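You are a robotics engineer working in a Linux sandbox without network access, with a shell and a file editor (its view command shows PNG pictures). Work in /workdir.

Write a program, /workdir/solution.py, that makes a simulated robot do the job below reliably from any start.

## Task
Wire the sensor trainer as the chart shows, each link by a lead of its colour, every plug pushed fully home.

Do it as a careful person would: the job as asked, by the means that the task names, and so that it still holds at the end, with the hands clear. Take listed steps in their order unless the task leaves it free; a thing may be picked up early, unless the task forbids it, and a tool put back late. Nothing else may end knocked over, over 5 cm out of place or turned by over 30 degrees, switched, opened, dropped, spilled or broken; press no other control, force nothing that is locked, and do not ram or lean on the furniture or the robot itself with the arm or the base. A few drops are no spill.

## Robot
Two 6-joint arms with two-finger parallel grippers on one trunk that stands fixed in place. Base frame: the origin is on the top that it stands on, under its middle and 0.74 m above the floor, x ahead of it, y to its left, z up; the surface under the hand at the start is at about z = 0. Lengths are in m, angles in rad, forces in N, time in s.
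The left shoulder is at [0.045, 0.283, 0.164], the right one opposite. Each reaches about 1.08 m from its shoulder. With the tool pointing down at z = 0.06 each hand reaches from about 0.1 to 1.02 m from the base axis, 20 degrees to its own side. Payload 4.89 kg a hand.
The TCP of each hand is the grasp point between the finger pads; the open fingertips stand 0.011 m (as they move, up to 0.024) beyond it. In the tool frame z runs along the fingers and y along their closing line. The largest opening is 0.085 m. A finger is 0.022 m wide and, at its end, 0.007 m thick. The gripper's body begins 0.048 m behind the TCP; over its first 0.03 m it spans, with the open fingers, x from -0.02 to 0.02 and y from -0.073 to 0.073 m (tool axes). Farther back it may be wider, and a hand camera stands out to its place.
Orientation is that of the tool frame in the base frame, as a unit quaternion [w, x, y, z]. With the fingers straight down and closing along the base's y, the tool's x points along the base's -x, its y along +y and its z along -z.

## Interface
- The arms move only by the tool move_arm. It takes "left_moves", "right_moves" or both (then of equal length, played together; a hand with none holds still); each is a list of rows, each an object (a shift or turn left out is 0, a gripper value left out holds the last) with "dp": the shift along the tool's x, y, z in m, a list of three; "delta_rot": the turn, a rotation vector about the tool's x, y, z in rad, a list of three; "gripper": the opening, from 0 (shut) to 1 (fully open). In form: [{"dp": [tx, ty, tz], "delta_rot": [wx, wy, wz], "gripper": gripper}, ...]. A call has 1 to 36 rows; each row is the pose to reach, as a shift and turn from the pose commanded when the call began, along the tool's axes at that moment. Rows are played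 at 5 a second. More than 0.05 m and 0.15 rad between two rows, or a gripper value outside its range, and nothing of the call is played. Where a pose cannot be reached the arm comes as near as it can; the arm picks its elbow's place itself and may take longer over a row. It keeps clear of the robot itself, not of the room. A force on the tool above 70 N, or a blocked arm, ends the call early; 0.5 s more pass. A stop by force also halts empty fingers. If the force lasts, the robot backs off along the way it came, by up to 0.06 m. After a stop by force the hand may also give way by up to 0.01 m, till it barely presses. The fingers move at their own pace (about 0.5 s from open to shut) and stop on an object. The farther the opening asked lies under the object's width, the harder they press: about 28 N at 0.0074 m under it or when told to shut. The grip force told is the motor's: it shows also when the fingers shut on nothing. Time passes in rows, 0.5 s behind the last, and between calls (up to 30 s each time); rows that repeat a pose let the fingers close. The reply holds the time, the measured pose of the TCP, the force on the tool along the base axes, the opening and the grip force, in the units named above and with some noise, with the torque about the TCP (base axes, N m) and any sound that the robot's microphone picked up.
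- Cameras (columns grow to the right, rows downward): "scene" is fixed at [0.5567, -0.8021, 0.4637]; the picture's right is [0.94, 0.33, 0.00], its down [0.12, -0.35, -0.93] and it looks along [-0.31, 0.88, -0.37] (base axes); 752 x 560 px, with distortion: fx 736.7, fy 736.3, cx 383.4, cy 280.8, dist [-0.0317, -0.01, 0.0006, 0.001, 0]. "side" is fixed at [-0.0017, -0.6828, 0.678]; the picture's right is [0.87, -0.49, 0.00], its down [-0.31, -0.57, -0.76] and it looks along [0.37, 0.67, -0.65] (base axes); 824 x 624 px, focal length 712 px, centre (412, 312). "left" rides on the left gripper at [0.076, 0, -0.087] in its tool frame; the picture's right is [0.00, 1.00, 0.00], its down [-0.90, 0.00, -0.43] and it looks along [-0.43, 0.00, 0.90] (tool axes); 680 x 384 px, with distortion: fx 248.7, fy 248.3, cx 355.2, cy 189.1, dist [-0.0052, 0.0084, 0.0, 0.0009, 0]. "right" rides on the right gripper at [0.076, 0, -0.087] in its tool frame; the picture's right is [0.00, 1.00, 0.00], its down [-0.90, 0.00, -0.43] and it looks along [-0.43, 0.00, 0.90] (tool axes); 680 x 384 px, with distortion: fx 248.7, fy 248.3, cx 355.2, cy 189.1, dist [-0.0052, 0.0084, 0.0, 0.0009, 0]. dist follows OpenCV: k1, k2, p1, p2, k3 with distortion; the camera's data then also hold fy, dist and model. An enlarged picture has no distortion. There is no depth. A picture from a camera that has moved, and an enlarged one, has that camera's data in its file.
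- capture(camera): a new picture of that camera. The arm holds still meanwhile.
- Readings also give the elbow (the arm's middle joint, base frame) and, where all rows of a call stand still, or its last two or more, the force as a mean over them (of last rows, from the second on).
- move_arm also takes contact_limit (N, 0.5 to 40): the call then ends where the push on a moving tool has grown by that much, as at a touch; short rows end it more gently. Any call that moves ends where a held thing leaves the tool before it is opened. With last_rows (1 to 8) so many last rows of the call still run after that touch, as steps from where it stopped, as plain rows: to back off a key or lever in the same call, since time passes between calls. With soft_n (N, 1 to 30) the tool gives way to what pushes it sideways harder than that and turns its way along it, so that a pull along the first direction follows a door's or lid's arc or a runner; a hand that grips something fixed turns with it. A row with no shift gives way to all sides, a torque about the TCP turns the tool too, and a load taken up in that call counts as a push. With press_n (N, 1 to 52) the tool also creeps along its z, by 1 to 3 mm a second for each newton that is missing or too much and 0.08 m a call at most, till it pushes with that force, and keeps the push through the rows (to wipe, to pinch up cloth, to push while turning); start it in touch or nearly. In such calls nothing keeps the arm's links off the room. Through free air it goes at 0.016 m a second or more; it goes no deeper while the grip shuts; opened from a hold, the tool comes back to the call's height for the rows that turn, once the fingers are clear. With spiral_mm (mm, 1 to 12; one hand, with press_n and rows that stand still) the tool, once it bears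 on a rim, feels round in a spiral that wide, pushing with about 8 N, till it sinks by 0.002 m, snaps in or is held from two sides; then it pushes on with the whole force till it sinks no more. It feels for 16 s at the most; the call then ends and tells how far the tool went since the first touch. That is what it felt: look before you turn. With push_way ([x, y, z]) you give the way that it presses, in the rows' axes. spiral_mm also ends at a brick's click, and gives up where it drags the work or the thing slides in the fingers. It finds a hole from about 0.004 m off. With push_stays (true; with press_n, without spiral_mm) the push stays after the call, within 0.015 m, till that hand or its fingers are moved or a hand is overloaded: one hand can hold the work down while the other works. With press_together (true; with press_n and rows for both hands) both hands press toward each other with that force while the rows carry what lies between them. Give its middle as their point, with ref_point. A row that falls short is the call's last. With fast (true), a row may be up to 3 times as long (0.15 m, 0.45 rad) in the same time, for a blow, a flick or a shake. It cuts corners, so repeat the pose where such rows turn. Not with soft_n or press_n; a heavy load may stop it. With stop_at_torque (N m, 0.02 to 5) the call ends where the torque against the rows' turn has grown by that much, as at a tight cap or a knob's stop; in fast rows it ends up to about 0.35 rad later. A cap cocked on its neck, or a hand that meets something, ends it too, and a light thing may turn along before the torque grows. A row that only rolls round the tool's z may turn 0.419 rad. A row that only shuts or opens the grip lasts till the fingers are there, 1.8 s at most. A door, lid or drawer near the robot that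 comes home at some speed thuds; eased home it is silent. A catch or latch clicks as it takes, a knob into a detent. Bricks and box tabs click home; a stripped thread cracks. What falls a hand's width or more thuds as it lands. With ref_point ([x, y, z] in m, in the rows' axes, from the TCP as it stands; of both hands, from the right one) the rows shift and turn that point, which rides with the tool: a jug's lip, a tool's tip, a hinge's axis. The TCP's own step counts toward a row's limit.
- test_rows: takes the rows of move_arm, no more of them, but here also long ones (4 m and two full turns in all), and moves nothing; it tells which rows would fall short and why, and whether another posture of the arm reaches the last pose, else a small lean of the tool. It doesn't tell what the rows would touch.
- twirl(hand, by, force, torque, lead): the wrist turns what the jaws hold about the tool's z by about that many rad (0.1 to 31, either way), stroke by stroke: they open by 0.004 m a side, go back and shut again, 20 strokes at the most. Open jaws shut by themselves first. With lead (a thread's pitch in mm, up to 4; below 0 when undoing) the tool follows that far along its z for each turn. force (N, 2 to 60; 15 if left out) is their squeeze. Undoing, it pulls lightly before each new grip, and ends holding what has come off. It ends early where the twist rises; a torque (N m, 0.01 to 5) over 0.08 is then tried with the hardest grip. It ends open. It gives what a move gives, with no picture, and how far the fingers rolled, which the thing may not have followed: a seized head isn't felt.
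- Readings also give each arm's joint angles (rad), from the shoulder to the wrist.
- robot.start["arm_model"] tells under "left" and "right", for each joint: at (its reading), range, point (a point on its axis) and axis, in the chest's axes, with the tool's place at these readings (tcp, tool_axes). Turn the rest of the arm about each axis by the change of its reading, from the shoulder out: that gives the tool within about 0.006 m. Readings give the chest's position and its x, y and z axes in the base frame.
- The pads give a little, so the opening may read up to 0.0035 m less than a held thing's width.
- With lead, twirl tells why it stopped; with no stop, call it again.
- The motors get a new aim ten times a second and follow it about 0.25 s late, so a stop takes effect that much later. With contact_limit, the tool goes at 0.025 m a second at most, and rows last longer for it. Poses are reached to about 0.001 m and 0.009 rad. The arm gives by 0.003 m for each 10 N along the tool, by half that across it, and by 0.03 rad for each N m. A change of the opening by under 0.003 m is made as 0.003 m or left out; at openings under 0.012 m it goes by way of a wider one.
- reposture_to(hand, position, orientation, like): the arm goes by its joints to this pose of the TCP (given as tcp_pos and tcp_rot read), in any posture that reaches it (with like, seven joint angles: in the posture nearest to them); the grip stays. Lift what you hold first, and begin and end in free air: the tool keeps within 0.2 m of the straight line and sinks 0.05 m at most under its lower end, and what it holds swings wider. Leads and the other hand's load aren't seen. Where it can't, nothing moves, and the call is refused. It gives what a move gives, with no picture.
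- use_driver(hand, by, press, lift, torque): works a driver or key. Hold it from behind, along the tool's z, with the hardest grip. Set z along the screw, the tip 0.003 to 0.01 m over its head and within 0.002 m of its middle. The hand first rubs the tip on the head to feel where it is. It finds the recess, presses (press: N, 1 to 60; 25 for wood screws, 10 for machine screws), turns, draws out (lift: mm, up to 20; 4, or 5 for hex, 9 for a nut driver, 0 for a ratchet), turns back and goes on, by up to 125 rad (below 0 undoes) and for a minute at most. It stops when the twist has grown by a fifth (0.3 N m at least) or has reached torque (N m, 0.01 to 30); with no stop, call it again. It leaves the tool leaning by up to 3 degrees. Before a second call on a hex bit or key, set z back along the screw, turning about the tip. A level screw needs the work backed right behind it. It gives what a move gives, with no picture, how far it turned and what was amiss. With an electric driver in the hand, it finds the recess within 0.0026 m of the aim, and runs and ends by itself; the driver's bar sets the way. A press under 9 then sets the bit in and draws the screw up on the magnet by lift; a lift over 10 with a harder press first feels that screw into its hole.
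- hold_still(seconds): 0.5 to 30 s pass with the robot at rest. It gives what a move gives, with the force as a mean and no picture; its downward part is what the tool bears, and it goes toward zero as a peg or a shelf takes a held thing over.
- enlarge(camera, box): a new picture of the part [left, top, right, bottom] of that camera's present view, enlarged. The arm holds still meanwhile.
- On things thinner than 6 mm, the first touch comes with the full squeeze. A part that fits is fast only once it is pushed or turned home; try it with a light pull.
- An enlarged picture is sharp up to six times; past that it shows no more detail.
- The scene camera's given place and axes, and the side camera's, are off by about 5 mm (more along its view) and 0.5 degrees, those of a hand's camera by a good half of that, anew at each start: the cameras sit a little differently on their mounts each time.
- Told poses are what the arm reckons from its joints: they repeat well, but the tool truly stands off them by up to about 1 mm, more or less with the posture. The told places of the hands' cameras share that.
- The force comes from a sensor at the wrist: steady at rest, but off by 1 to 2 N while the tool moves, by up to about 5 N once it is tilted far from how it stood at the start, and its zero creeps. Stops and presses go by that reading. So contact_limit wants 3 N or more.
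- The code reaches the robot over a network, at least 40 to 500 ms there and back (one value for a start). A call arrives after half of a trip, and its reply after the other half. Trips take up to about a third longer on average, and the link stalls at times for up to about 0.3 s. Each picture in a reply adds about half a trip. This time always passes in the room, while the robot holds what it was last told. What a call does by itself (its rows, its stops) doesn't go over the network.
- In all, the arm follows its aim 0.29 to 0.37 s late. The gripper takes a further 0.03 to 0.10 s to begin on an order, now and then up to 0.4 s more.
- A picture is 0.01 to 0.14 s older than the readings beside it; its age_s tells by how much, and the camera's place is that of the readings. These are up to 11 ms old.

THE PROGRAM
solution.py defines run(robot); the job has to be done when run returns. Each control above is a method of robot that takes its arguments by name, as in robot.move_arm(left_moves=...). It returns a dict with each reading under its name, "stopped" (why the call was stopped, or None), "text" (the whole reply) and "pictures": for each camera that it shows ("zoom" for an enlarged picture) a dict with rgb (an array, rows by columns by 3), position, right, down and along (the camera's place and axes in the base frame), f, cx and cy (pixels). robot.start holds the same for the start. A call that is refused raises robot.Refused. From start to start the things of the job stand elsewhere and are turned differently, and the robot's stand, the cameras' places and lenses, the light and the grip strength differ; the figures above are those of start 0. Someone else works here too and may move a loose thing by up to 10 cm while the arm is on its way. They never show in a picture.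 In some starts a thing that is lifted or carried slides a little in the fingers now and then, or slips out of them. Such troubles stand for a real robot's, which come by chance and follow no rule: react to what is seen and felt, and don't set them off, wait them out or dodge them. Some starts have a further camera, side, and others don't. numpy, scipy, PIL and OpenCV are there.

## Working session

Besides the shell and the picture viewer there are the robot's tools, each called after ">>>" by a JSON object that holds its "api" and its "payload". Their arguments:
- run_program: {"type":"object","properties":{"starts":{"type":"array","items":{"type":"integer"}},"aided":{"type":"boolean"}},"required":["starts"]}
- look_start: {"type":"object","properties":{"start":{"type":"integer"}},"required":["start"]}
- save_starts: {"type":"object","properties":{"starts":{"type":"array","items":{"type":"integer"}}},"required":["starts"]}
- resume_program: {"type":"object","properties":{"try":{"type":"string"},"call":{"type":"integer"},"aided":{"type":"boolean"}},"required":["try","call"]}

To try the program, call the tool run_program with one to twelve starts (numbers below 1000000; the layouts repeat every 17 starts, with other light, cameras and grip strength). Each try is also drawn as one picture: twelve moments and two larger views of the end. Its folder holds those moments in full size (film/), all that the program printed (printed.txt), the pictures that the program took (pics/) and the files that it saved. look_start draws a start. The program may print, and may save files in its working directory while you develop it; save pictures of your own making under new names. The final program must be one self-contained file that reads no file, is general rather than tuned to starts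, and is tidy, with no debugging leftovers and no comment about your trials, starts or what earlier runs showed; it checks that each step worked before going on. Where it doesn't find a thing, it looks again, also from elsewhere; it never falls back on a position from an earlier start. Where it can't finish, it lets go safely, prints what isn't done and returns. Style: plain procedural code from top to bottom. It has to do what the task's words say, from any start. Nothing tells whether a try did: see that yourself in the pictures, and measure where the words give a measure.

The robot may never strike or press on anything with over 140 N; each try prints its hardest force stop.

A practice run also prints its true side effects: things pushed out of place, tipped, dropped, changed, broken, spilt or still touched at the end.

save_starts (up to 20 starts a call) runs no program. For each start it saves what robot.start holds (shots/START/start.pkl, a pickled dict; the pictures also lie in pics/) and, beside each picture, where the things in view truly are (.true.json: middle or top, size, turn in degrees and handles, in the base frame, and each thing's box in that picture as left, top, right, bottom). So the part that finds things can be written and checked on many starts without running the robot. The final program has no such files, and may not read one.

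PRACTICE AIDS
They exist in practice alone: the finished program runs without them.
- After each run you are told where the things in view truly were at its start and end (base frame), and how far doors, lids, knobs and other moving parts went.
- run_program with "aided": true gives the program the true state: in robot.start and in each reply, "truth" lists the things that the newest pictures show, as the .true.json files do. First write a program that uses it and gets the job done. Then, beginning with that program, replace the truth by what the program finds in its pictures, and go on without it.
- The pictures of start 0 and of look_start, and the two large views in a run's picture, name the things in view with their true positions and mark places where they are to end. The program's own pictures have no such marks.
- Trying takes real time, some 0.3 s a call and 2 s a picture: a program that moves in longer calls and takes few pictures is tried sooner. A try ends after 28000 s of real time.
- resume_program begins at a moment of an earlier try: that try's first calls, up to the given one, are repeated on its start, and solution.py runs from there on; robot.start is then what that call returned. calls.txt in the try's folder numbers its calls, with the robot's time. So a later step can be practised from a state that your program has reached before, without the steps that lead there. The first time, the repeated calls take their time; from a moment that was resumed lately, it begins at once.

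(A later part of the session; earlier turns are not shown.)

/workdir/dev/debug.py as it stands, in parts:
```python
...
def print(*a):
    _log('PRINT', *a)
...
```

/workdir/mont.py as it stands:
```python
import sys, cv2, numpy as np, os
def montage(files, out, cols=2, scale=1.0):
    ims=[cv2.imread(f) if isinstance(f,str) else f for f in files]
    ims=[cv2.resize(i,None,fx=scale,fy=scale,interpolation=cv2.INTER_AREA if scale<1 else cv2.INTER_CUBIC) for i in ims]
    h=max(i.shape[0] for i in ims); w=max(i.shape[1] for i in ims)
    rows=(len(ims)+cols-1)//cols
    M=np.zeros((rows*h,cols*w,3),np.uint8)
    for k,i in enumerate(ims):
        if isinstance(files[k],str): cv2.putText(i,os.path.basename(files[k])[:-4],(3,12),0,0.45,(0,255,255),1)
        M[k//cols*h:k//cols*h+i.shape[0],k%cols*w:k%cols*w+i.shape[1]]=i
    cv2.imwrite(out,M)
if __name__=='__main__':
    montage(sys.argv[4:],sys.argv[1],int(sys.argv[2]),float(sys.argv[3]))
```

```bash
cd /workdir && cat src/p9_main.py
```

```text
# ---------------------------------------------------------------- the job

def side_of(link):
    return np.sign(SOCKETS[link[0]][1])


def use_hand(job, hand):
    if hand != job["hand"]:
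        park(job, job["hand"])
        job["hand"] = hand


def set_up(job):
    """Finds the trainer, calibrates both hand cameras on it and reads the chart."""
    for hand in SIDE:
        lens = job["lens"][hand] = as_view(snap(job, hand))
        position, axes = tool_pose(job, hand)
        job["mount"][hand] = (lens["eye"] - position) @ axes, axes.T @ lens["axes"]
        job["fix"][hand] = np.zeros(6)
    use_hand(job, "left")
    calibrate(job, "left", seek_board(job, "left"))
    use_hand(job, "right")
    calibrate(job, "right", job["board"]["left"])
    # The hub's back row comes first, and in a row the socket nearest to the module.
    job["links"] = sorted(read_chart(job, "right"), key=lambda link: (
        -SOCKETS[link[1]][0], -side_of(link) * SOCKETS[link[1]][1]))
    job["setbacks"] = dict.fromkeys(job["links"], 0)


def take_stock(job, hand, scene):
    """Notes which plugs are seen in their sockets, and which links are seen made."""
    job["seated"] = {plug["socket"]: plug["colour"] for plug in scene["plugs"] if plug["socket"]}
    job["not_home"] &= set(job["seated"])
    if len(job["seated"]) == 2 * len(job["links"]):
        job["not_home"] |= {socket for socket, height in plug_heights(job, hand).items()
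                            if height > MAX_PROUD}
    joined = [lead["sockets"] - job["not_home"] for lead in scene["leads"]]
    job["made"] = [link for link in job["links"] if set(link[:2]) in joined]


def next_link(job):
    """The first link not made yet, or None; one that keeps failing waits for the others."""
    return min((link for link in job["links"] if link not in job["made"]),
               key=lambda link: job["setbacks"][link] // 9, default=None)


def lead_of(scene, plug):
    """The lead that a plug belongs to; a stand-in where its cable was not traced."""
    return next((lead for lead in scene["leads"] if any(end is plug for end in lead["ends"])),
                {"ends": (plug,), "sockets": {plug["socket"]} - {None}, "cost": UNTRACED_COST})


def choose_plug(job, hand, scene, colour, socket):
    """The end of a loose lead of that colour that is best taken to a socket."""
    board = job["board"][hand]
    place, choices = socket_place(board, socket), []
    for plug in scene["plugs"]:
        lead = lead_of(scene, plug)
        if plug["colour"] != colour or lead["sockets"] or len(lead["ends"]) + job["streak"] < 2:
            continue
        cost = min((grip["cost"] for grip in plan_grips(board, scene, plug, job["tried"])),
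                   default=TIGHT_GRIP)
        cost += 20 * length(plug["middle"] - place) + 0.2 * lead["cost"]
        cost += 8 * sum(length(plug["middle"] - spot) < 0.01 for spot in job["chosen"])
        choices.append((cost, plug))
    if not choices:
        raise OutOfReach(f"no loose {colour} lead is found")
    _, plug = min(choices, key=lambda choice: choice[0])
    job["chosen"].append(plug["middle"])
    return plug


def other_leads(scene, plug):
    """The obstacles that do not belong to a plug's own lead."""
    own = lead_of(scene, plug)["ends"]
    return obstacles([other for other in scene["plugs"] if all(end is not other for end in own)],
                     [lead for lead in scene["leads"] if lead["ends"] is not own], plug)


def connect(job, hand, scene, plug, socket, link):
    """Brings a plug home in one of a link's sockets, or else lays it down."""
    mate = link[socket == link[0]]
    anchor = socket_place(job["board"][hand], mate if mate in job["seated"] else socket)
    second = mate in job["seated"] and not plug["socket"]
    held = pick(job, hand, scene, plug, EASY_GRIP if second else TIGHT_GRIP)
    lift(job, hand, plug)
    try:
        check_seat(held)
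        if mate not in job["seated"]:
            lay_out(job, hand, other_leads(scene, plug), anchor, job["setbacks"][link])
        seated = [other for other in scene["plugs"] if other["socket"]]
        plug_in(job, hand, obstacles(seated, [], plug), held, socket)
    except Trouble:
        if holds(job, hand):
            lay_down(job, hand, other_leads(scene, plug), held, anchor)
        raise


def press_again(job, hand, scene, plug):
    """Pushes a plug that stands too high down again; the close look at the end checks it."""
    job["pressed"].add(plug["socket"])
    held = pick(job, hand, scene, plug, TIGHT_GRIP)
    push_home(job, hand, held, socket_place(job["board"][hand], plug["socket"]))
    job["not_home"].remove(plug["socket"])


def advance(job, hand, scene, link):
    """Takes a link one step further; where it is stuck or wrong, one step back."""
    *sockets, colour = link
    seated = {plug["socket"]: plug for plug in scene["plugs"]}
    filled = [socket for socket in sockets if socket in seated]
    empty = [socket for socket in sockets if socket not in seated]
    loose = [socket for socket in filled if socket in job["not_home"]]
    if not filled:
        plug = choose_plug(job, hand, scene, colour, empty[0])
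        connect(job, hand, scene, plug, empty[0], link)
    elif loose and loose[-1] not in job["pressed"]:
        press_again(job, hand, scene, seated[loose[-1]])
    elif loose or (empty and job["streak"] >= 2):
        socket, job["streak"] = (loose or filled)[-1], 0
        connect(job, hand, scene, seated[socket], socket, link)
    elif empty:
        lead = next((lead for lead in scene["leads"] if lead["sockets"] == set(filled)), None)
        if lead is None:
            raise Trouble(f"the loose end for {empty[0]} is not found")
        connect(job, hand, scene, lead["ends"][1], empty[0], link)
    elif job["streak"] >= 2:
        plug = seated[filled[-1]]
        held = pick(job, hand, scene, plug, TIGHT_GRIP)
        lift(job, hand, plug)
        lay_down(job, hand, other_leads(scene, plug), held, plug["middle"])
    else:
        raise Trouble("the two plugs do not seem to be on one lead")


def wire(job):
    """Works through the links, looking anew before each step, till all are seen made."""
    other_hand = False
    for step in range(MAX_STEPS):
        link = next_link(job)
        if link is None:
            return
        side = side_of(link)
        hand = "left" if (side > 0) != other_hand else "right"
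        use_hand(job, hand)
        try:
            scene = survey(job, hand, step if job["streak"] else 0)
            take_stock(job, hand, scene)
            if next_link(job) != link:
                link, job["streak"] = next_link(job), 0
            if link is not None and side_of(link) == side:
                advance(job, hand, scene, link)
            other_hand, job["streak"] = False, 0
        except (Trouble, job["robot"].Refused) as trouble:
            print(f"{link[0]} to {link[1]}: {trouble}.")
            other_hand = (isinstance(trouble, OutOfReach) and job["streak"] % 2 == 1
                          and not set(link) & set(job["seated"]))
            job["setbacks"][link] += 1
            job["streak"] += 1
        withdraw(job, hand)


def run(robot):
    job = {"robot": robot, "reading": robot.start, "hand": "right",
           "lens": {}, "mount": {}, "fix": {}, "board": {}, "grey": {},
           "links": [], "made": [], "seated": {}, "not_home": set(), "pressed": set(),
           "tried": [], "chosen": [], "setbacks": {}, "streak": 0}
    try:
        set_up(job)
        wire(job)
    except (Trouble, robot.Refused) as trouble:
        print(f"The trainer is not wired: {trouble}.")
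        withdraw(job, job["hand"])
    park(job, job["hand"])
    for link in job["links"]:
        print("{} to {} by a {} lead:".format(*link), "done" if link in job["made"] else "NOT DONE")
```

```bash
cd /workdir && cat src/p0_head.py src/p1_cam.py src/p1b_hand.py src/p2_move.py src/p3_board.py
```

```text
"""Wires the sensor trainer as its chart shows.

The hand cameras are calibrated on the trainer's sockets. The leads are then found and
traced in 3-D, and each plug is gripped at a slant, turned upright and pushed home.
"""
import itertools

import cv2
import numpy as np
from scipy import ndimage
from scipy.optimize import least_squares, linear_sum_assignment
from scipy.spatial.transform import Rotation

X, Y, Z = np.eye(3)
SIDE = {"left": 1.0, "right": -1.0}
DOWN = np.diag([-1.0, 1.0, -1.0])
FULL_OPEN = 0.085
SHOULDER_RADIUS, WRIST_LENGTH, WRIST_OFFSET = 0.072, 0.242, 0.125
PAD_WIDTH, PAD_CORNER = 0.022, np.array([-0.011, 0.0, 0.0235])

# The trainer, in its own frame: the origin is on the table under the hub's socket IN 2.
DECK = 0.0418
SOCKETS = {
    "METAL": (0.0, 0.228), "LIGHT": (0.0, 0.170), "LIMIT": (0.0, 0.112),
    "LAMP": (0.0, -0.112), "BUZZER": (0.0, -0.170), "SUPPLY": (0.0, -0.228),
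    "IN 1": (0.0, 0.045), "IN 2": (0.0, 0.0), "IN 3": (0.0, -0.045),
    "OUT 1": (0.056, 0.045), "OUT 2": (0.056, 0.0), "24 V": (0.056, -0.045),
}
MODULES, HUB_SOCKETS = list(SOCKETS)[:6], list(SOCKETS)[6:]
SOCKET_POINTS = np.array([(x, y, DECK) for x, y in SOCKETS.values()])
RING_INNER, RING_OUTER = 0.0073, 0.0104
TRAINER_BOXES = np.array([[(-0.027, -0.250, 0.0), (0.077, 0.250, DECK)],
                          [(-0.042, -0.272, 0.0), (0.090, 0.272, 0.008)],
                          [(0.041, -0.185, 0.0), (0.069, -0.098, 0.066)],
                          [(0.041, 0.098, 0.0), (0.069, 0.242, 0.062)]])
CHART_FOOT, CHART_UP = np.array([0.105, 0.0, 0.0]), np.array([0.5, 0.0, 0.866])

# A plug, measured from its tip: black nose, metal collar, coloured body and boot.
NOSE_END, COLLAR_END, BODY_END, PLUG_END = 0.011, 0.021, 0.0375, 0.046
BODY_MIDDLE = (COLLAR_END + BODY_END) / 2
NOSE_RADIUS, BODY_RADIUS, BOOT_RADIUS, CABLE_RADIUS = 0.004, 0.0075, 0.0036, 0.002
CABLE_LENGTH, TRACE_STEP = 0.315, 0.005
LONE_END_COST, KNOWN_LEAD_COST, LOST_CABLE_COST, UNTRACED_COST = 24.0, 12.0, 45.0, 75.0
HUES = {"red": (1, 9), "blue": (223, 12), "yellow": (50, 8)}

# How a plug is gripped; its slant is the angle between it and the fingers.
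GRIP_DEPTH, PAD_CLEARANCE, RELEASE_OPENING = 0.0085, 0.0058, 0.025
MIN_SLANT, MAX_SLANT = 0.4, 1.15
EASY_GRIP, TIGHT_GRIP = 13.0, 40.0
DEPTH_PRIOR = 2500

# Where the other plug's tip hangs when the hand holds a lead up by one plug.
HANG_ASIDE, HANG_BELOW = 0.063, 0.33
# The hand's way (onward, up) from there that sets this plug down and draws it over flat.
LAYING = (0.0, 0.08), (0.0, 0.005), (0.03, -0.017), (0.085, -0.063), (0.13, -0.12), (0.15, -0.17)

# The ways of a plug's tip at a socket, as (beyond it, above it).
HOVER, SKIM = 0.04, 0.0025
WAY_IN = (-0.065, HOVER), (-0.035, HOVER)
SWEEP_AWAY = (-0.035, HOVER), (-0.035, SKIM), (0.016, SKIM)
SWEEP_NEARER = (0.017, HOVER), (0.017, SKIM), (-0.025, SKIM)
SWEEPS = SWEEP_AWAY, SWEEP_NEARER, SWEEP_AWAY
MAX_STEPS, MAX_PROUD = 50, 0.001

# The letters that the chart uses, as strokes through points written as digit pairs (x, y).
STROKES = {
    "A": "084088 2565", "B": "08005061625404 5475775808", "E": "60000868 0464",
    "G": "71502002062858777444", "H": "0008 6068 0464", "I": "0008", "L": "000868",
    "M": "0800488088", "N": "08006860", "O": "205072765828060220", "P": "08005061635505",
    "R": "08005071735404 4478", "S": "61501001036567581807", "T": "0060 3038",
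    "U": "000718586760", "V": "003860", "Y": "003460 3438", "Z": "00600868",
    "1": "023038 0858", "2": "01104051530858", "3": "0110405152245557481807", "4": "48400656",
}


class Trouble(Exception):
    """A step did not work out."""


class OutOfReach(Trouble):
    """This hand cannot get there."""


# ---------------------------------------------------------------- geometry and cameras

def unit(v):
    v = np.asarray(v, float)
    return v / (np.linalg.norm(v, axis=-1, keepdims=True) + 1e-12)


def length(v):
    return np.linalg.norm(v, axis=-1)


def turn(vector):
    return Rotation.from_rotvec(vector).as_matrix()


def turn_vector(matrix):
    return Rotation.from_matrix(matrix).as_rotvec()


def normals(axis):
    """Two unit vectors square to each other and to the axis (or to each of many)."""
    first = unit(np.cross(axis, np.where(np.abs(axis[..., 2:]) < 0.9, Z, X)))
    return first, np.cross(axis, first)


def as_view(picture, fix=np.zeros(6)):
    """A picture with its camera, moved by the correction found for its mount."""
    axes = turn(turn_vector(np.column_stack([picture[k] for k in ("right", "down", "along")])))
    return {"rgb": picture["rgb"],
            "eye": np.asarray(picture["position"]) + axes @ fix[:3],
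            "axes": axes @ turn(fix[3:]),
            "f": np.array([picture["f"], picture.get("fy", picture["f"])]),
            "centre": np.array([picture["cx"], picture["cy"]]) - 0.5,
            "dist": picture.get("dist")}


def project(view, points):
    local = (points - view["eye"]) @ view["axes"]
    depth = np.maximum(local[..., 2], 1e-3)
    x, y = np.clip(local[..., 0] / depth, -3, 3), np.clip(local[..., 1] / depth, -3, 3)
    if view["dist"] is not None:
        k1, k2, p1, p2, k3 = view["dist"]
        r2 = x * x + y * y
        gain = 1 + r2 * (k1 + r2 * (k2 + r2 * k3))
        x, y = (x * gain + 2 * p1 * x * y + p2 * (r2 + 2 * x * x),
                y * gain + 2 * p2 * x * y + p1 * (r2 + 2 * y * y))
    return np.stack([x, y], -1) * view["f"] + view["centre"]


def sample(image, pixels, outside=0.0):
    """The image's values at an array of pixel positions of any shape."""
    flat = pixels.reshape(-1, 2).astype(np.float32)
    count = len(flat)
    flat = np.pad(flat, ((0, 1024 - count % 1024), (0, 0))).reshape(-1, 1024, 2)
    values = cv2.remap(image, flat, None, cv2.INTER_LINEAR, borderValue=(outside,) * 4)
    channels = image.shape[2:]
    return values.reshape((-1,) + channels)[:count].reshape(pixels.shape[:-1] + channels)


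def level_grid(xs, ys, z):
    return np.stack(np.broadcast_arrays(xs[:, None], ys[None, :], z), -1)


def hand_parts(opening):
    """The hand in its tool frame, as solids between two rectangles (z, x0, x1, y0, y1).

    The pads come first.
    """
    half = opening * 500
    back = np.sqrt(57.15 ** 2 - (half - 5.6) ** 2) - 57.15
    finger = np.array([
        [(23.5 + back, -11, 11, half, half + 7.3), (back - 15, -11, 11, half, half + 7.3)],
        [(17.5 + back, -7.5, 7.5, half, half + 14), (back - 15, -7.5, 7.5, half, half + 14)],
        [(back - 15, -14, 14, half, half + 14), (back - 21, -14, 14, half, half + 32)],
        [(back - 21, -14, 14, half, half + 32), (-75, -18, 18, 6, 70)]])
    body = [[(-48, -15, 15, -17, 17), (-100, -20, 20, -42, 42)],
            [(-100, -38, 38, -34, 34), (-300, -44, 44, -44, 44)],
            [(-82, -56, -33, -18, 18), (-122, -56, -33, -18, 18)],
            [(-82, 66, 92, -14, 14), (-122, 38, 100, -14, 14)]]
    mirrored = finger[..., [0, 1, 2, 4, 3]] * [1, 1, 1, -1, -1]
    return np.concatenate([np.stack([finger, mirrored], 1).reshape(-1, 2, 5), body]) / 1000


def part_corners(parts):
    return parts[..., [[1, 3, 0], [1, 4, 0], [2, 4, 0], [2, 3, 0]]]


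# ---------------------------------------------------------------- moving and looking

def tool_pose(job, hand):
    w, x, y, z = job["reading"][hand + "_tcp_rot"]
    position = np.array(job["reading"][hand + "_tcp_pos"], float)
    return position, Rotation.from_quat([x, y, z, w]).as_matrix()


def attitude(lean_x, lean_y, heading):
    """The tool's axes: pointing down, turned to a heading, then leaned."""
    return turn([lean_x, lean_y, 0.0]) @ turn(Z * heading) @ DOWN


def attitude_angles(axes, middle):
    """The inverse of attitude, with the heading within half a turn of middle."""
    hinge = np.cross(-Z, axes[:, 2])
    lean = unit(hinge) * np.arctan2(length(hinge), -axes[2, 2])
    level = turn(-lean) @ axes @ DOWN
    heading = (np.arctan2(level[1, 0], level[0, 0]) - middle + np.pi) % (2 * np.pi)
    return np.array([lean[0], lean[1], heading - np.pi + middle])


def easy_heading(job, hand, position, axes):
    """The heading that leaves the arm's last joint in the middle of its range."""
    pivot = job["robot"].start["arm_model"][hand]["point"][0]
    x, y, _ = position - WRIST_LENGTH * axes[:, 2] - pivot
    return np.arctan2(y, x) + SIDE[hand] * np.arcsin(min(WRIST_OFFSET / np.hypot(x, y), 1))


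def path_rows(job, hand, poses, step, step_turn):
    """Rows that lead from the present pose straight through the given poses."""
    origin, frame = tool_pose(job, hand)
    joints = job["reading"][hand + "_joint angles"]
    rows, place, angles = [], origin, attitude_angles(frame, SIDE[hand] * (joints[-1] - joints[0]))
    for goal, axes in poses:
        shift = goal - place
        swing = attitude_angles(axes, easy_heading(job, hand, goal, axes)) - angles
        count = int(max(length(shift) / step,
                        (length(swing[:2]) + abs(swing[2])) / step_turn)) + 1
        for share in np.arange(1, count + 1) / count:
            rows.append({
                "dp": ((place + share * shift - origin) @ frame).tolist(),
                "delta_rot": turn_vector(frame.T @ attitude(*(angles + share * swing))).tolist()})
        place, angles = goal, angles + swing
    return rows


def play(job, hand, rows, **options):
    job["reading"] = job["robot"].move_arm(**{hand + "_moves": rows}, **options)
    return job["reading"]


def move(job, hand, poses, opening=None, step=0.04, rest=0, **options):
    """Moves through the poses; tells whether that ended without a stop."""
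    for index in range(len(poses), 0, -1):
        rows = path_rows(job, hand, poses[:index], step, 0.14)
        if len(rows) + rest <= 36:
            break
    whole = len(rows) + rest <= 36
    rows = (rows + rows[-1:] * rest)[:36]
    if opening is not None:
        rows = [dict(row, gripper=opening / FULL_OPEN) for row in rows]
    if play(job, hand, rows, **options)["stopped"]:
        return False
    left_over = poses[index if whole else 0:]
    return not left_over or move(job, hand, left_over, opening, step, rest, **options)


def reachable(job, hand, poses):
    for step in 0.04 * 1.3 ** np.arange(8):
        rows = path_rows(job, hand, poses, step, 6 * step)
        if len(rows) <= 36:
            break
    return "fall short" not in job["robot"].test_rows(**{hand + "_moves": rows})["text"]


def off_shoulder(point, height=None):
    """The point, moved ahead where the hand could not rise there past a shoulder."""
    x, y, z = point
    return np.array([max(x, 0.24 if abs(y) > 0.12 else 0.2), y, z if height is None else height])


def park(job, hand):
    move(job, hand, [(np.array([0.45, 0.56 * SIDE[hand], 0.45]), DOWN)], FULL_OPEN)


def viewing_pose(job, hand, eye, target, heading=0.0, above=0.2):
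    """The tool pose that sets the camera at eye, with the target above the picture's middle."""
    along = unit(target - eye)
    right = unit(np.cross(turn(Z * heading) @ (X + 0.3 * Z), along))
    camera = np.column_stack([right, np.cross(along, right), along]) @ turn(-above * X)
    offset, mount = job["mount"][hand]
    axes = camera @ mount.T
    return eye - axes @ offset, axes


def snap(job, hand):
    return job["robot"].capture(camera=hand)["pictures"][hand]


def look(job, hand):
    return as_view(snap(job, hand), job["fix"][hand])


def look_closely(job, hand, target, zoom):
    """An enlarged picture of what lies around the target."""
    position, axes = tool_pose(job, hand)
    offset, mount = job["mount"][hand]
    fix = job["fix"][hand]
    lens = dict(job["lens"][hand], axes=axes @ mount @ turn(fix[3:]),
                eye=position + axes @ (offset + mount @ fix[:3]))
    size = np.array(lens["rgb"].shape[1::-1])
    half = np.round(size / zoom / 2)
    middle = np.round(np.clip(project(lens, target), half, size - half))
    box = [int(v) for v in np.r_[middle - half, middle + half]]
    return as_view(job["robot"].enlarge(camera=hand, box=box)["pictures"]["zoom"], fix)


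# ---------------------------------------------------------------- the trainer

def from_board(board, points):
    """Trainer frame to base frame; board is the trainer's (x, y, z, heading)."""
    return np.asarray(points) @ turn(Z * board[3]).T + board[:3]


def to_board(board, points):
    return (points - board[:3]) @ turn(Z * board[3])


def socket_place(board, name):
    return from_board(board, (*SOCKETS[name], DECK))


def ring_likeness(view, grid, pitch):
    """How much each point of a level grid looks like the middle of a socket's ring."""
    image = sample(view["rgb"].min(2).astype(np.float32), project(view, grid))
    image += np.indices(image.shape).sum(0) % 2
    reach = int(0.013 / pitch)
    radius = np.hypot(*np.mgrid[-reach:reach + 1, -reach:reach + 1]) * pitch
    ring = np.exp(-((radius - (RING_INNER + RING_OUTER) / 2) / 0.002) ** 2).astype(np.float32)
    return np.pad(cv2.matchTemplate(image, ring, cv2.TM_CCOEFF_NORMED), reach)


def find_board(views):
    """The trainer's rough pose from the pattern of its sockets, or None."""
    pitch = 0.0015
    grid = level_grid(np.arange(0.15, 0.75, pitch), np.arange(-0.6, 0.6, pitch), DECK)
    rings = np.max([ring_likeness(view, grid, pitch) for view in views], 0).clip(0, 1) ** 2
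    rings = cv2.GaussianBlur(cv2.dilate(rings, np.ones((5, 5))), (0, 0), 1)
    best, board = 3.5, None
    for heading in np.radians(np.arange(-30, 30.1, 0.5)):
        steps = np.round(SOCKET_POINTS @ turn(Z * heading).T / pitch).astype(int)
        total = sum(np.roll(rings, (-i, -j), (0, 1)) for i, j, _ in steps)
        if total.max() > best:
            best = total.max()
            board = np.r_[grid.reshape(-1, 3)[total.argmax(), :2], 0.0, heading]
    return board


def find_ring(view, guess):
    """The middle of the socket ring near the guess, at the guess's height, or None."""
    pitch = 0.0005
    span = np.arange(-46, 47) * pitch
    grid = level_grid(guess[0] + span, guess[1] + span, guess[2])
    likeness = ring_likeness(view, grid, pitch)
    if likeness.max() < 0.6:
        return None
    middle = grid.reshape(-1, 3)[likeness.argmax()]
    angles = np.arange(64) * np.pi / 32
    rays = np.column_stack([np.cos(angles), np.sin(angles), np.zeros(64)])
    radii = RING_OUTER + np.arange(-36, 37) * 5e-5
    profiles = sample(view["rgb"].min(2).astype(np.float32),
                      project(view, middle + rays[:, None] * radii[:, None]))
    edge = radii[ndimage.gaussian_filter1d(profiles, 6, order=1).argmin(1)]
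    terms = np.column_stack([rays[:, :2], np.ones(64), np.cos(2 * angles), np.sin(2 * angles)])
    weight = np.ones(64)
    for _ in range(6):
        fit = np.linalg.lstsq(terms * weight[:, None], edge * weight, rcond=None)[0]
        weight = 1 / np.hypot(1, (terms @ fit - edge) / 1.5e-4)
    return middle + [fit[0], fit[1], 0.0]


def ring_shows(views, place):
    """Tells whether a socket's ring is seen whole, with no plug in it."""
    span = np.arange(-15, 16) * 0.001
    grid = level_grid(place[0] + span, place[1] + span, place[2])
    return max(ring_likeness(view, grid, 0.001).max() for view in views) > 0.83


def fit_mount(pictures, board):
    """The camera's mount error and the trainer's pose that best explain the rings seen."""
    guess = np.r_[np.zeros(6), board]
    for _ in range(2):
        seen = []
        for picture in pictures:
            view = as_view(picture, guess[:6])
            rings = [find_ring(view, place) for place in from_board(guess[6:], SOCKET_POINTS)]
            found = [i for i, ring in enumerate(rings) if ring is not None]
            if len(found) >= 3:
                seen.append((picture, found, project(view, np.array([rings[i] for i in found]))))
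        if len(seen) < 4:
            raise Trouble("too few of the trainer's sockets are seen")

        def misfit(state):
            errors = [project(as_view(picture, state[:6]),
                              from_board(state[6:], SOCKET_POINTS[found])) - pixels
                      for picture, found, pixels in seen]
            return np.r_[np.concatenate(errors).ravel(), state[:6] * 30]

        guess = least_squares(misfit, guess, x_scale=1e-3, loss="soft_l1", f_scale=0.25).x
    return guess[:6], guess[6:]


def seek_board(job, hand):
    for x, y in ((0.40, 0.0), (0.36, -0.15), (0.36, 0.12), (0.28, 0.0)):
        eye = np.array([x, -y * SIDE[hand], 0.42])
        move(job, hand, [viewing_pose(job, hand, eye, eye * [1, 1, 0], above=0.0)], FULL_OPEN)
        board = find_board([look(job, hand)])
        if board is not None:
            return board
    raise Trouble("the trainer is not found")


def track_board(job, hand, views):
    """Takes the trainer's pose anew if the views show that it has shifted."""
    old, rough = job["board"][hand], find_board(views)
    if rough is None:
        return
    rough[2] = old[2]
    pairs = [(point, find_ring(view, from_board(rough, point)))
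             for view in views for point in SOCKET_POINTS]
    pairs = np.reshape([pair for pair in pairs if pair[1] is not None], (-1, 2, 3))

    def misfit(board):
        return np.r_[(from_board(board, pairs[:, 0]) - pairs[:, 1]).ravel(), 0.1 * (board - rough)]

    new = least_squares(misfit, rough, x_scale=1e-3, loss="cauchy", f_scale=0.001).x
    shift = length(from_board(new, SOCKET_POINTS) - from_board(old, SOCKET_POINTS)).max()
    if shift > 0.001 + 0.02 / (len(pairs) + 5):
        job["board"] = dict.fromkeys(SIDE, new)


def calibrate(job, hand, board):
    """Looks at the sockets from all round and fits this hand's camera and the trainer."""
    pictures = []
    for eye, heading in (((0.0, 0.0, 0.29), 0.0), ((-0.06, 0.13, 0.27), 0.5),
                         ((-0.20, 0.08, 0.19), 0.0), ((-0.20, -0.08, 0.19), 0.0),
                         ((-0.06, -0.13, 0.27), -0.5), ((-0.09, 0.0, 0.27), -0.9 * SIDE[hand])):
        pose = viewing_pose(job, hand, from_board(board, eye), socket_place(board, "IN 2"),
                            board[3] + heading, above=0.1)
        move(job, hand, [pose], FULL_OPEN, rest=2)
        pictures.append(snap(job, hand))
    job["fix"][hand], job["board"][hand] = fit_mount(pictures, board)
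    table = level_grid(np.arange(-0.16, -0.06, 0.005), np.arange(-0.25, 0.25, 0.005), 0.0)
    shades = sample(pictures[0]["rgb"], project(as_view(pictures[0]), from_board(board, table)))
    job["grey"][hand] = np.median(shades, (0, 1))
```

```bash
cd /workdir && python3 -c "
from PIL import Image
ims=[Image.open(f'runs/026_start52/pics/0{n}_right.png') for n in (25,28,30,33,35,38)]
W,H=ims[0].size
o=Image.new('RGB',(W*2,H*3))
for i,m in enumerate(ims): o.paste(m,(i%2*W,i//2*H))
o.save('/tmp/a.png')
"; cat runs/026_start52/calls.txt | cut -c1-120; cat dev/lib.py; cat dev/debug.py
```

```text
1 0.2 s capture
2 0.3 s capture
3 3.7 s move_arm
4 6.2 s move_arm
5 6.2 s capture
6 8.8 s move_arm
7 8.8 s capture
8 11.4 s move_arm
9 11.5 s capture
10 14.0 s move_arm
11 14.1 s capture
12 16.5 s move_arm
13 16.5 s capture
14 19.1 s move_arm
15 19.2 s capture
16 21.9 s move_arm
17 22.1 s capture
18 29.7 s move_arm
19 34.2 s move_arm
20 34.3 s capture
21 36.9 s move_arm
22 37.0 s capture
23 39.5 s move_arm
24 39.6 s capture
25 42.0 s move_arm
26 42.0 s capture
27 44.6 s move_arm
28 44.8 s capture
29 48.7 s move_arm
30 48.8 s capture
31 55.5 s move_arm
32 55.6 s enlarge
33 57.9 s move_arm
34 57.9 s enlarge
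35 60.3 s move_arm
36 60.5 s enlarge
37 62.7 s move_arm
38 62.8 s enlarge
39 65.3 s move_arm
40 65.3 s enlarge
41 70.2 s move_arm
import glob, pickle, sys, time, os
sys.path.insert(0,'/workdir')
from mont import montage
for _f in sorted(glob.glob('/workdir/src/p*.py')):
    exec(compile(open(_f).read(), _f, 'exec'))
def surveys():
    for f in sorted(glob.glob('/workdir/runs/00[89]_start*/survey.pkl'), key=lambda f:int(f.split('start')[1].split('/')[0])):
        yield int(f.split('start')[1].split('/')[0]), pickle.load(open(f,'rb'))
def load_sv(f):
    d=pickle.load(open(f,'rb'))
    for v in d['views']:
        v['open']=np.unpackbits(v['open'],1)[:,:680].astype(np.float32); add_colours(v,d['job']['grey'][d['hand']])
    return d


# ======== development wrappers
import pickle as _pk, time as _tm, builtins as _bi
_L = open('log.txt', 'w'); _D = {'n': 0, 'calls': 0, 't': 0, 'truth': None}
def _log(*a):
    _bi.print(f"[{_D['calls']} {_D['t']:.0f}s]", *a, file=_L); _L.flush()
def print(*a):
    _log('PRINT', *a)
def _mm(v): return np.round(np.asarray(v) * 1000, 1).tolist()
def _desc(p):
    c = along_plug(p, 0.023); t = ''
    tr = [t for t in (_D['truth'] or []) if 'plug' in t['name'] and 'centre' in t and length(c - t['centre']) < 0.015]
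    if tr:
        tr = min(tr, key=lambda t: length(c - t['centre'])); t = f" TRUE err {_mm(c - tr['centre'])} hd {tr.get('yaw', -90) + 90:.0f} tilt {tr.get('tilt')}"
    return f"{p['colour']} {p['socket'] or ''} {np.round(c*1000).astype(int).tolist()} hd {np.degrees(np.arctan2(-p['axis'][1], -p['axis'][0])):.0f} tilt {np.degrees(np.arccos(-p['axis'][2])):.0f} lk {np.round(p['likeness'], 2).tolist()}" + t
def _wrap(name):
    def deco(g):
        f = globals()[name]
        globals()[name] = lambda *a, **k: g(f, *a, **k)
    return deco
def _draw(scene, name):
    ims = []
    for v in scene['views']:
        im = v['rgb'][..., ::-1].copy(); im[::4, ::4][v['open'][::4, ::4] < 0.5] = (0, 0, 255)
        for k, l in enumerate(scene['leads']):
            for q in project(v, l['cable'])[::2]: cv2.circle(im, tuple(int(x) for x in q.round()), 1, [(0, 255, 0), (255, 0, 255), (255, 255, 0)][k % 3], -1)
        for k, p in enumerate(scene['plugs']):
            q = project(v, along_plug(p, np.array([0, 0.045]))).round().astype(int)
            cv2.line(im, tuple(q[0].tolist()), tuple(q[1].tolist()), (255, 255, 255), 1); cv2.putText(im, str(k), tuple((q[0] + [4, -2]).tolist()), 0, 0.4, (255, 255, 255))
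        ims.append(im)
    cv2.imwrite(name, np.vstack([np.hstack(ims[:2]), np.hstack(ims[2:4]), np.hstack(ims[4:6])]))
@_wrap('make_out')
def _(f, job, views, board):
    sc = f(job, views, board); _D['n'] += 1; hand = job['hand']; sc['views'] = views
    _log('SURVEY', _D['n'], hand)
    for i, p in enumerate(sc['plugs']): _log('   plug', i, _desc(p))
    ix = lambda p: [i for i, q in enumerate(sc['plugs']) if q is p][0]
    _log('  leads', [(ix(l['ends'][0]), ix(l['ends'][1]), round(float(l['cost']), 1), len(l['cable']) * 5 - 5) for l in sc['leads']])
    _draw(sc, f"sv{_D['n']:02d}.jpg")
    keys = ('rgb', 'eye', 'axes', 'f', 'centre', 'dist')
    _pk.dump({'hand': hand, 'job': {k: v for k, v in job.items() if k not in ('robot', 'reading')}, 'truth': _D['truth'],
              'plugs': sc['plugs'], 'leads': sc['leads'], 'views': [dict({k: v[k] for k in keys}, open=np.packbits(v['open'] > 0.5, 1)) for v in sc['views']]}, open(f"sv{_D['n']:02d}.pkl", 'wb'))
    return sc
@_wrap('inspect')
def _(f, job, hand, plug):
    _log('TARGET', _desc(plug)); r = f(job, hand, plug); _log('  inspect', _desc(r)); return r
@_wrap('plan_grips')
def _(f, board, scene, plug, *a, **k):
    t = _tm.process_time(); r = f(board, scene, plug, *a, **k)
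    _log('   grips', _mm(plug['middle']), [(np.round(g['choice'], 3).tolist(), round(float(g['cost']), 1)) for g in r[:1]], f'{_tm.process_time()-t:.1f}s'); return r
@_wrap('make_plug')
def _(f, ev, *a):
    r = f(ev, *a)
    if len(ev) < 3: _log('  look', len(ev), _desc(r))
    return r
@_wrap('reachable')
def _(f, *a):
    r = f(*a)
    if not r: _log('   unreachable', _D['test'][:200].replace('\n', ' | '))
    return r
@_wrap('pick')
def _(f, job, hand, *a, **k):
    r = f(job, hand, *a, **k); _log('  picked tip', _mm(along_plug(r, 0.0)), 'w', job['reading'][hand + '_gripper_width'], job['reading'][hand + '_gripper_force']); return r
@_wrap('choose_heading')
def _(f, *a):
    r = f(*a); _log('  heading', round(r, 2)); return r
@_wrap('fit_held')
def _(f, view, held):
    _D['view'] = view; return f(view, held)
@_wrap('measure_held')
def _(f, job, hand, held):
    r = f(job, hand, held)
    _pk.dump({'view': _D['view'], 'held': {k: held[k] for k in ('middle', 'axis', 'colour')}, 'fit': r, 'pose': tool_pose(job, hand), 'truth': _D['truth'], 'board': job['board'][hand], 'hand': hand}, open(f"held{_D['calls']:04d}.pkl", 'wb'))
    _log("  held slip", _mm((r['middle'] - held['middle']) @ np.array([Y, held['axis'], np.cross(Y, held['axis'])]).T), round(np.degrees(slant_of(r) - slant_of(held)), 1), 'slant', round(slant_of(r), 2), _desc(in_base(r, *tool_pose(job, hand)))); return r
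@_wrap('nudge')
def _(f, job, hand, shift, *a, **k):
    p = tool_pose(job, hand)[0]; F = np.array(job['reading'][hand + '_wrist_force']); r = f(job, hand, shift, *a, **k)
    if shift[2] < 0: _log('   nudge', _mm(shift[2]), 'went', _mm(tool_pose(job, hand)[0] - p), 'dF', np.round(job['reading'][hand + '_wrist_force'] - F, 1).tolist(), 'T', job['reading'][hand + '_torque'])
    return r
@_wrap('push_home')
def _(f, job, hand, held, place):
    r = f(job, hand, held, place); _log('  HOME' if r else '  NOT HOME', 'depth', _mm(tip_depth(job, hand, held, place)), 'xy', _mm((along_plug(in_base(held, *tool_pose(job, hand)), 0.005) - place)[:2]), 'F', job['reading'][hand + '_wrist_force']); return r
@_wrap('connect')
def _(f, *a):
    _log('CONNECT', a[-2], 'REPLUG' if a[-3]['socket'] else ''); return f(*a)
@_wrap('clear_spots')
def _(f, *a):
    r = f(*a); _log('  SPOT', _mm(r[0][0]), round(r[0][1], 2)); return r
@_wrap('track_board')
def _(f, job, hand, views):
    b = job['board'][hand]; f(job, hand, views)
    if b is not job['board'][hand]: _log('PRINT BOARD MOVED', _mm(job['board'][hand] - b))
_FILM = False
def _shot(job, tag):
    R = job['robot']; v = as_view(R.start['pictures']['scene']); q = project(v, np.array([0.33, -0.12, 0.2])); w = 260
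    box = [int(max(q[0] - w, 0)), int(max(q[1] - w, 0)), int(min(q[0] + w, 752)), int(min(q[1] + w, 560))]
    cv2.imwrite(f"x_{_D['calls']:04d}.png", R.enlarge(camera='scene', box=box)['pictures']['zoom']['rgb'][..., ::-1])
    _log('  SHOT', _mm(tool_pose(job, job['hand'])[0]), [(t['name'][:1], _mm(t['centre']), t.get('tilt')) for t in _D['truth'] or [] if 'plug' in t['name'] and 'centre' in t and t['centre'][2] > 0.013 and abs(t['centre'][2] - 0.054) > 0.0011])
@_wrap('carry')
def _(f, job, hand, poses, *a):
    if not _D.get('film'): return f(job, hand, poses, *a)
    for p in poses: f(job, hand, [p], *a); _shot(job, '')
@_wrap('lay_out')
def _(f, *a):
    _D['film'] = _FILM
    try: return f(*a)
    finally: _D['film'] = False
@_wrap('plug_heights')
def _(f, *a):
    r = f(*a); _log('HEIGHTS', {k: _mm(v) for k, v in r.items()}); return r
@_wrap('lay_down')
def _(f, *a):
    _log('  LAY DOWN'); return f(*a)
@_wrap('read_chart')
def _(f, *a):
    r = f(*a); _log('CHART', r); return r
@_wrap('run')
def _(f, robot):
    def hook(name):
        g = getattr(robot, name)
        def h(**k):
            r = g(**k); _D['calls'] += 1; _D['t'] = r.get('time_s', _D['t'])
            if name in ('capture', 'enlarge'): _D['truth'] = r.get('truth')
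            if name == 'test_rows': _D['test'] = r['text']
            if name == 'move_arm':
                x = [l for l in r['text'].split('\n') if not l.startswith(('left_', 'right_', 'chest', 'time_s', 'head pan', 'stops so far')) and 'joints allow' not in l]
                if x: _log('   >>', ' | '.join(x).split('; the commanded')[0][:200], _mm(r[[h for h in SIDE if h + '_moves' in k][0] + '_tcp_pos']))
            return r
        setattr(robot, name, h)
    for n in ('move_arm', 'capture', 'enlarge', 'test_rows'): hook(n)
    t = _tm.time()
    try: f(robot)
    except Exception:
        import traceback; _log(traceback.format_exc()); raise
    _log('real', round(_tm.time() - t))
```

View /tmp/a.png

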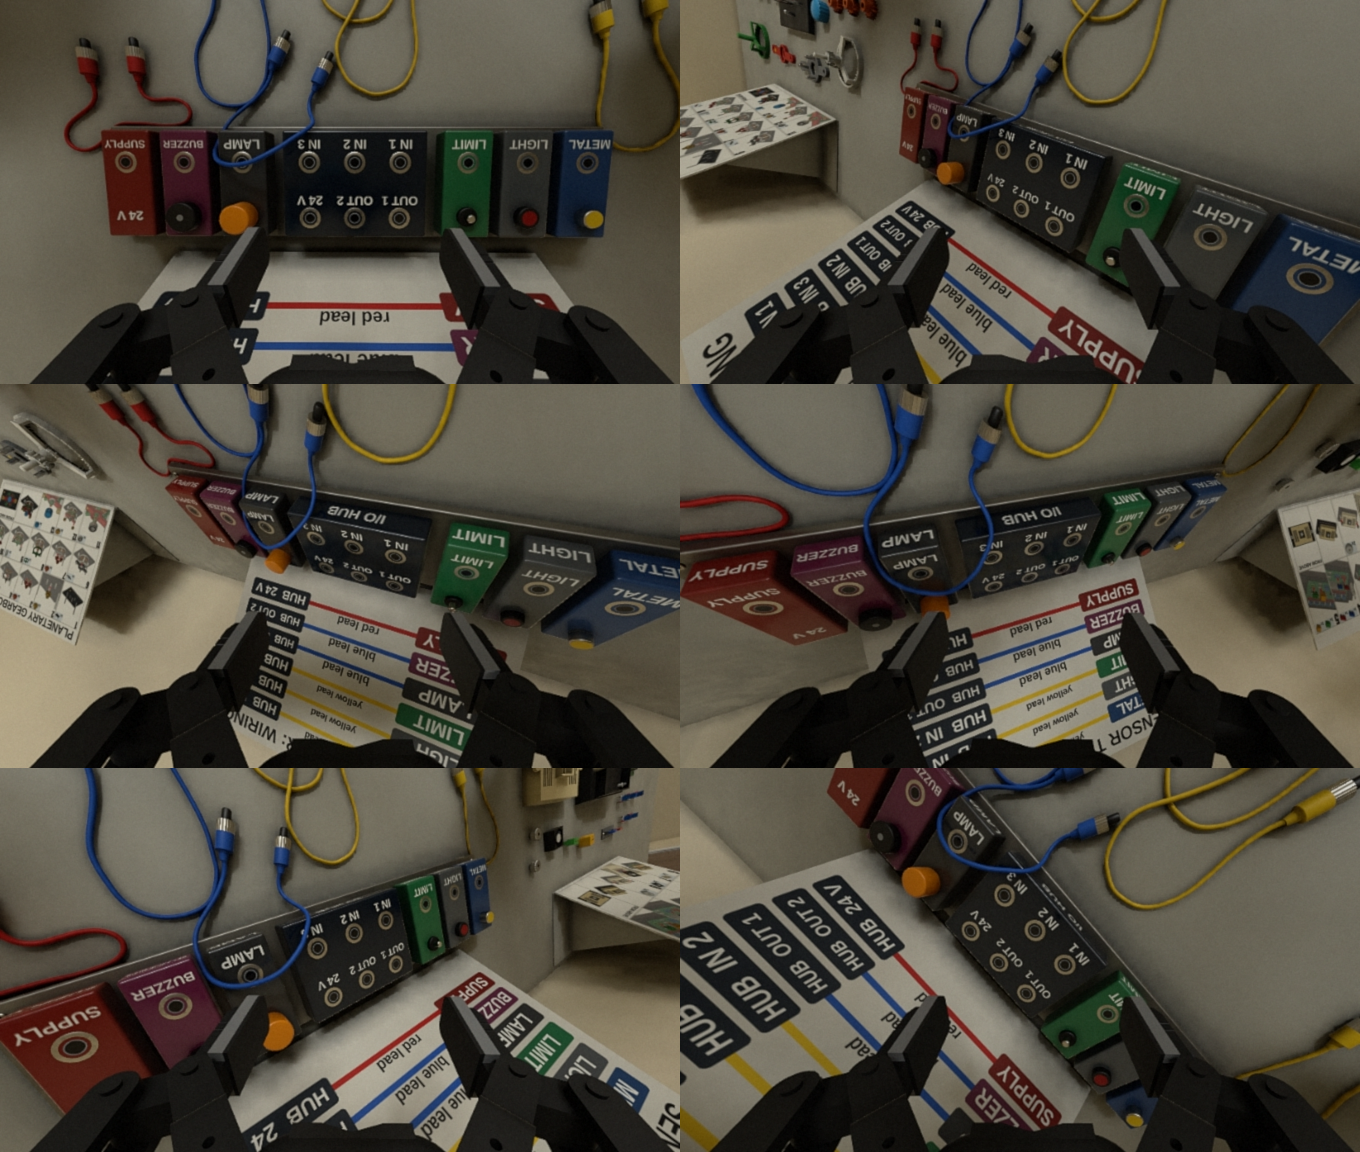

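```bash
cd /workdir && python3 -c "
from PIL import Image
ims=[Image.open(f'runs/026_start52/pics/0{n}_zoom.png') for n in (41,43,45,48,50)]
print(ims[0].size)
W,H=680,384
o=Image.new('RGB',(W*2,H*3))
for i,m in enumerate(ims): o.paste(m.resize((W,H)),(i%2*W,i//2*H))
o.save('/tmp/a.png')
"; cat src/p5_survey.py; ls dev; cat runs/026_start52/pics/041_zoom.json
```

```text
(680, 385)
def look_at(job, hand, target, zoom):
    view = add_colours(look_closely(job, hand, target, zoom), job["grey"][hand])
    return dict(view, open=open_part(job, hand, view))


def look_from(job, hand, eye, target, zoom):
    move(job, hand, [viewing_pose(job, hand, eye, target)], FULL_OPEN, rest=1)
    return look_at(job, hand, target, zoom)


def trainer_gap(board, points):
    """How far points are from the trainer and its chart; below zero inside them."""
    local = to_board(board, points)
    gaps = [np.maximum(low - local, local - high).max(-1) for low, high in TRAINER_BOXES]
    return np.min(gaps + [(local - CHART_FOOT) @ np.cross(CHART_UP, Y)], 0)


def floor_under(board, point):
    """The height of the table or of the trainer's top under a point."""
    low, high = TRAINER_BOXES[0, :, :2]
    local = to_board(board, point)[:2]
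    return board[2] + DECK * (point[2] > DECK and (local > low).all() and (local < high).all())


def settle(board, plug):
    """The plug, raised where the pictures put it a little into the table."""
    ends = along_plug(plug, np.array([NOSE_END, BODY_END]))
    lowest = board[2] + BODY_RADIUS * length(plug["axis"][:2])
    ends[:, 2] = np.maximum(ends[:, 2], lowest)
    axis = unit(ends[0] - ends[1])
    return dict(plug, middle=ends[1] + (BODY_END - BODY_MIDDLE) * axis, axis=axis)


def is_plug(plug):
    return (plug["likeness"] > (-0.15, -0.2, 0.25)).all() and plug["likeness"].sum() > 0.6


def merit(plug):
    return plug["likeness"] @ (0.3, 1.0, 1.0)


def seated_plugs(job, views, board, colour):
    """The plugs of a colour that were put into sockets and are still there."""
    plugs = []
    for socket in (name for name in job["seated"] if job["seated"][name] == colour):
        place = socket_place(board, socket)
        middle = place + (BODY_MIDDLE - NOSE_END) * Z
        evidence = [plug_evidence(view, colour, middle, 0.0013) for view in views]
        plug = dict(make_plug(evidence, colour, middle, -Z, 0.001), socket=socket)
        if (plug["likeness"][2] > (0.2 if socket in job["not_home"] else -0.6)
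                and not ring_shows(views, place)):
            plugs.append(plug)
    return plugs


def find_plugs(views, board, colour, seated):
    """The seated plugs of a colour, followed by the loose ones, the likeliest first."""
    spots = [spot for spot in body_candidates(views, colour)
             if trainer_gap(board, spot) > 0.003 and abs(spot[1]) < 0.6
             and all(length(spot - plug["middle"]) > 0.011 for plug in seated)]
    plugs = list(seated)
    for plug in sorted((fit_plug(views, colour, spot) for spot in spots), key=merit, reverse=True):
        if (is_plug(plug) and trainer_gap(board, along_plug(plug, NOSE_END + 0.003)) > 0
                and all(length(plug["middle"] - other["middle"]) > 0.012 for other in plugs)):
            plugs.append(settle(board, plug))
    return plugs


def best_pairs(costs, ends):
    """The cheapest pairing of the ends, as cost and pairs; costs[i, i] leaves i single."""
    if not ends:
        return 0.0, []
    ways = []
    for mate in ends:
        cost, pairs = best_pairs(costs, [end for end in ends[1:] if end != mate])
        ways.append((cost + costs[ends[0], mate], pairs + [(ends[0], mate)] * (mate != ends[0])))
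    return min(ways)


def pair_up(job, views, colour, plugs):
    """Joins plugs into leads by following their cables."""
    maps = cable_maps(views, colour)
    traces = [trace_cable(views, maps, plug, plugs) for plug in plugs]
    costs = np.diag([LONE_END_COST * (1.2 if plug["socket"] else min(2.2 * merit(plug) - 1.1, 1.2))
                     for plug in plugs])
    known = {frozenset(link[:2]): -100.0 if link in job["made"] else KNOWN_LEAD_COST
             for link in job["links"]}
    leads = {}
    for first, second in itertools.combinations(range(len(plugs)), 2):
        ends = plugs[first], plugs[second]
        (cost, cable), (back_cost, back) = traces[first][second], traces[second][first]
        leads[first, second] = {"colour": colour, "ends": ends, "cost": min(cost, back_cost),
                                "cable": cable if cost <= back_cost else back[::-1],
                                "sockets": frozenset(end["socket"] for end in ends) - {None}}
        costs[first, second] = min(cost, back_cost,
                                   known.get(leads[first, second]["sockets"], LOST_CABLE_COST))
    return [leads[pair] for pair in best_pairs(costs, list(range(len(plugs))))[1]]


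def make_out(job, views, board):
    """The plugs and the leads that the views show."""
    scene = {"plugs": [], "leads": []}
    for colour in HUES:
        wanted = 2 * sum(link[2] == colour for link in job["links"])
        plugs = find_plugs(views, board, colour, seated_plugs(job, views, board, colour))
        plugs[wanted:] = [plug for plug in plugs[wanted:wanted + 2] if merit(plug) > 0.9]
        scene["plugs"] += plugs
        scene["leads"] += pair_up(job, views, colour, plugs)
    return scene


def survey(job, hand, variant):
    """Looks over the hand's half of the table; gives its plugs and its leads."""
    board, side = job["board"][hand], SIDE[hand]
    swerve = 0.035 * np.array([np.sin(2.4 * variant), np.sin(1.3 * variant), 0.0])
    table = np.array([board[0] / 2 + 0.055, board[1] / 2 + 0.16 * side, 0.0]) + swerve * Y
    deck = np.array([board[0] - 0.02, board[1] + 0.12 * side, 0.06]) + swerve * Y
    sights = ((table, (0.02, -0.24 * side, 0.44)), (table, (-0.10, 0.0, 0.46)),
              (table, (0.14, 0.05 * side, 0.46)), (deck, (-0.12, 0.21 * side, 0.44)),
              (deck, (0.06, 0.0, 0.48)), (deck, (-0.18, -0.19 * side, 0.42)))
    views = [look_from(job, hand, target + swerve + eye, target, 1.5) for target, eye in sights]
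    track_board(job, hand, views)
    return make_out(job, views, job["board"][hand])


def inspect(job, hand, plug):
    """The plug's pose anew, from two enlarged views."""
    board = job["board"][hand]
    span = 0.25 if plug["middle"][0] > 0.26 else 0.1
    over = np.clip(plug["middle"] - 0.04 * X, (0.3, -span, 0.42), (board[0], span, 0.42))
    views = [look_from(job, hand, over + aside * SIDE[hand] * Y, plug["middle"], 4.5)
             for aside in (-0.19, 0.19)]
    evidence = [plug_evidence(view, plug["colour"], along_plug(plug, PLUG_END / 2), 0.0007)
                for view in views]
    pose = climb(evidence, plug["middle"], plug["axis"], 0.0012, 0.002)
    found = make_plug(evidence, plug["colour"], *pose, 0.0007)
    if not is_plug(found):
        raise Trouble(f"the {plug['colour']} plug is no longer where it was seen")
    return settle(board, found)


def colour_rise(view, place, colour, heights):
    """How steeply the colour sets in at each height on the front of a plug in a socket."""
    facing = np.arctan2(*(view["eye"] - place)[1::-1]) + np.linspace(-0.9, 0.9, 25)
    rim = place + BODY_RADIUS * np.column_stack([np.cos(facing), np.sin(facing), 0 * facing])
    tint = sample(view[colour], project(view, rim + heights[:, None, None] * Z))
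    return ndimage.gaussian_filter1d(tint, 4, axis=0, order=1).mean(1)


def plug_heights(job, hand):
    """How much higher than most of them each plug stands in its socket."""
    board, heights = job["board"][hand], np.arange(0.004, 0.02, 0.0001)
    rises = dict.fromkeys(job["seated"], 0.0)
    for aside in (-0.06, 0.06):
        target = socket_place(board, "IN 2") + aside * Y
        move(job, hand, [viewing_pose(job, hand, target + (-0.22, 0.0, 0.21), target)], rest=1)
        for socket, colour in job["seated"].items():
            place = socket_place(board, socket)
            rises[socket] += colour_rise(look_at(job, hand, place, 6), place, colour, heights)
    borders = np.array([heights[rise.argmax()] for rise in rises.values()])
    return dict(zip(rises, borders - np.median(borders)))


ba1.py
base.py
crop.py
debug.py
e1.py
e2.py
e3.py
e4.py
e5.py
e6.py
ed.py
heldm.py
hm.py
lib.py
off.py
ov.sh
pm.py
pushes.py
second.py
seq.py
shape.py
sock.py
t.py
t2.py
t3.py
t4.py
t5.py
t6.py
t7.py
t8.py
t9.py
trials.py
twist.py
x_lay.py
x_press.py
x_snag.py
xm.py
{"position": [0.2172, 0.0453, 0.3606], "right": [0.0064, 1.0, -0.0028], "down": [0.3766, 0.0002, 0.9264], "along": [0.9264, -0.0069, -0.3765], "f": 521.5, "cx": 338.9, "cy": 297.6, "age_s": 0.116}
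```

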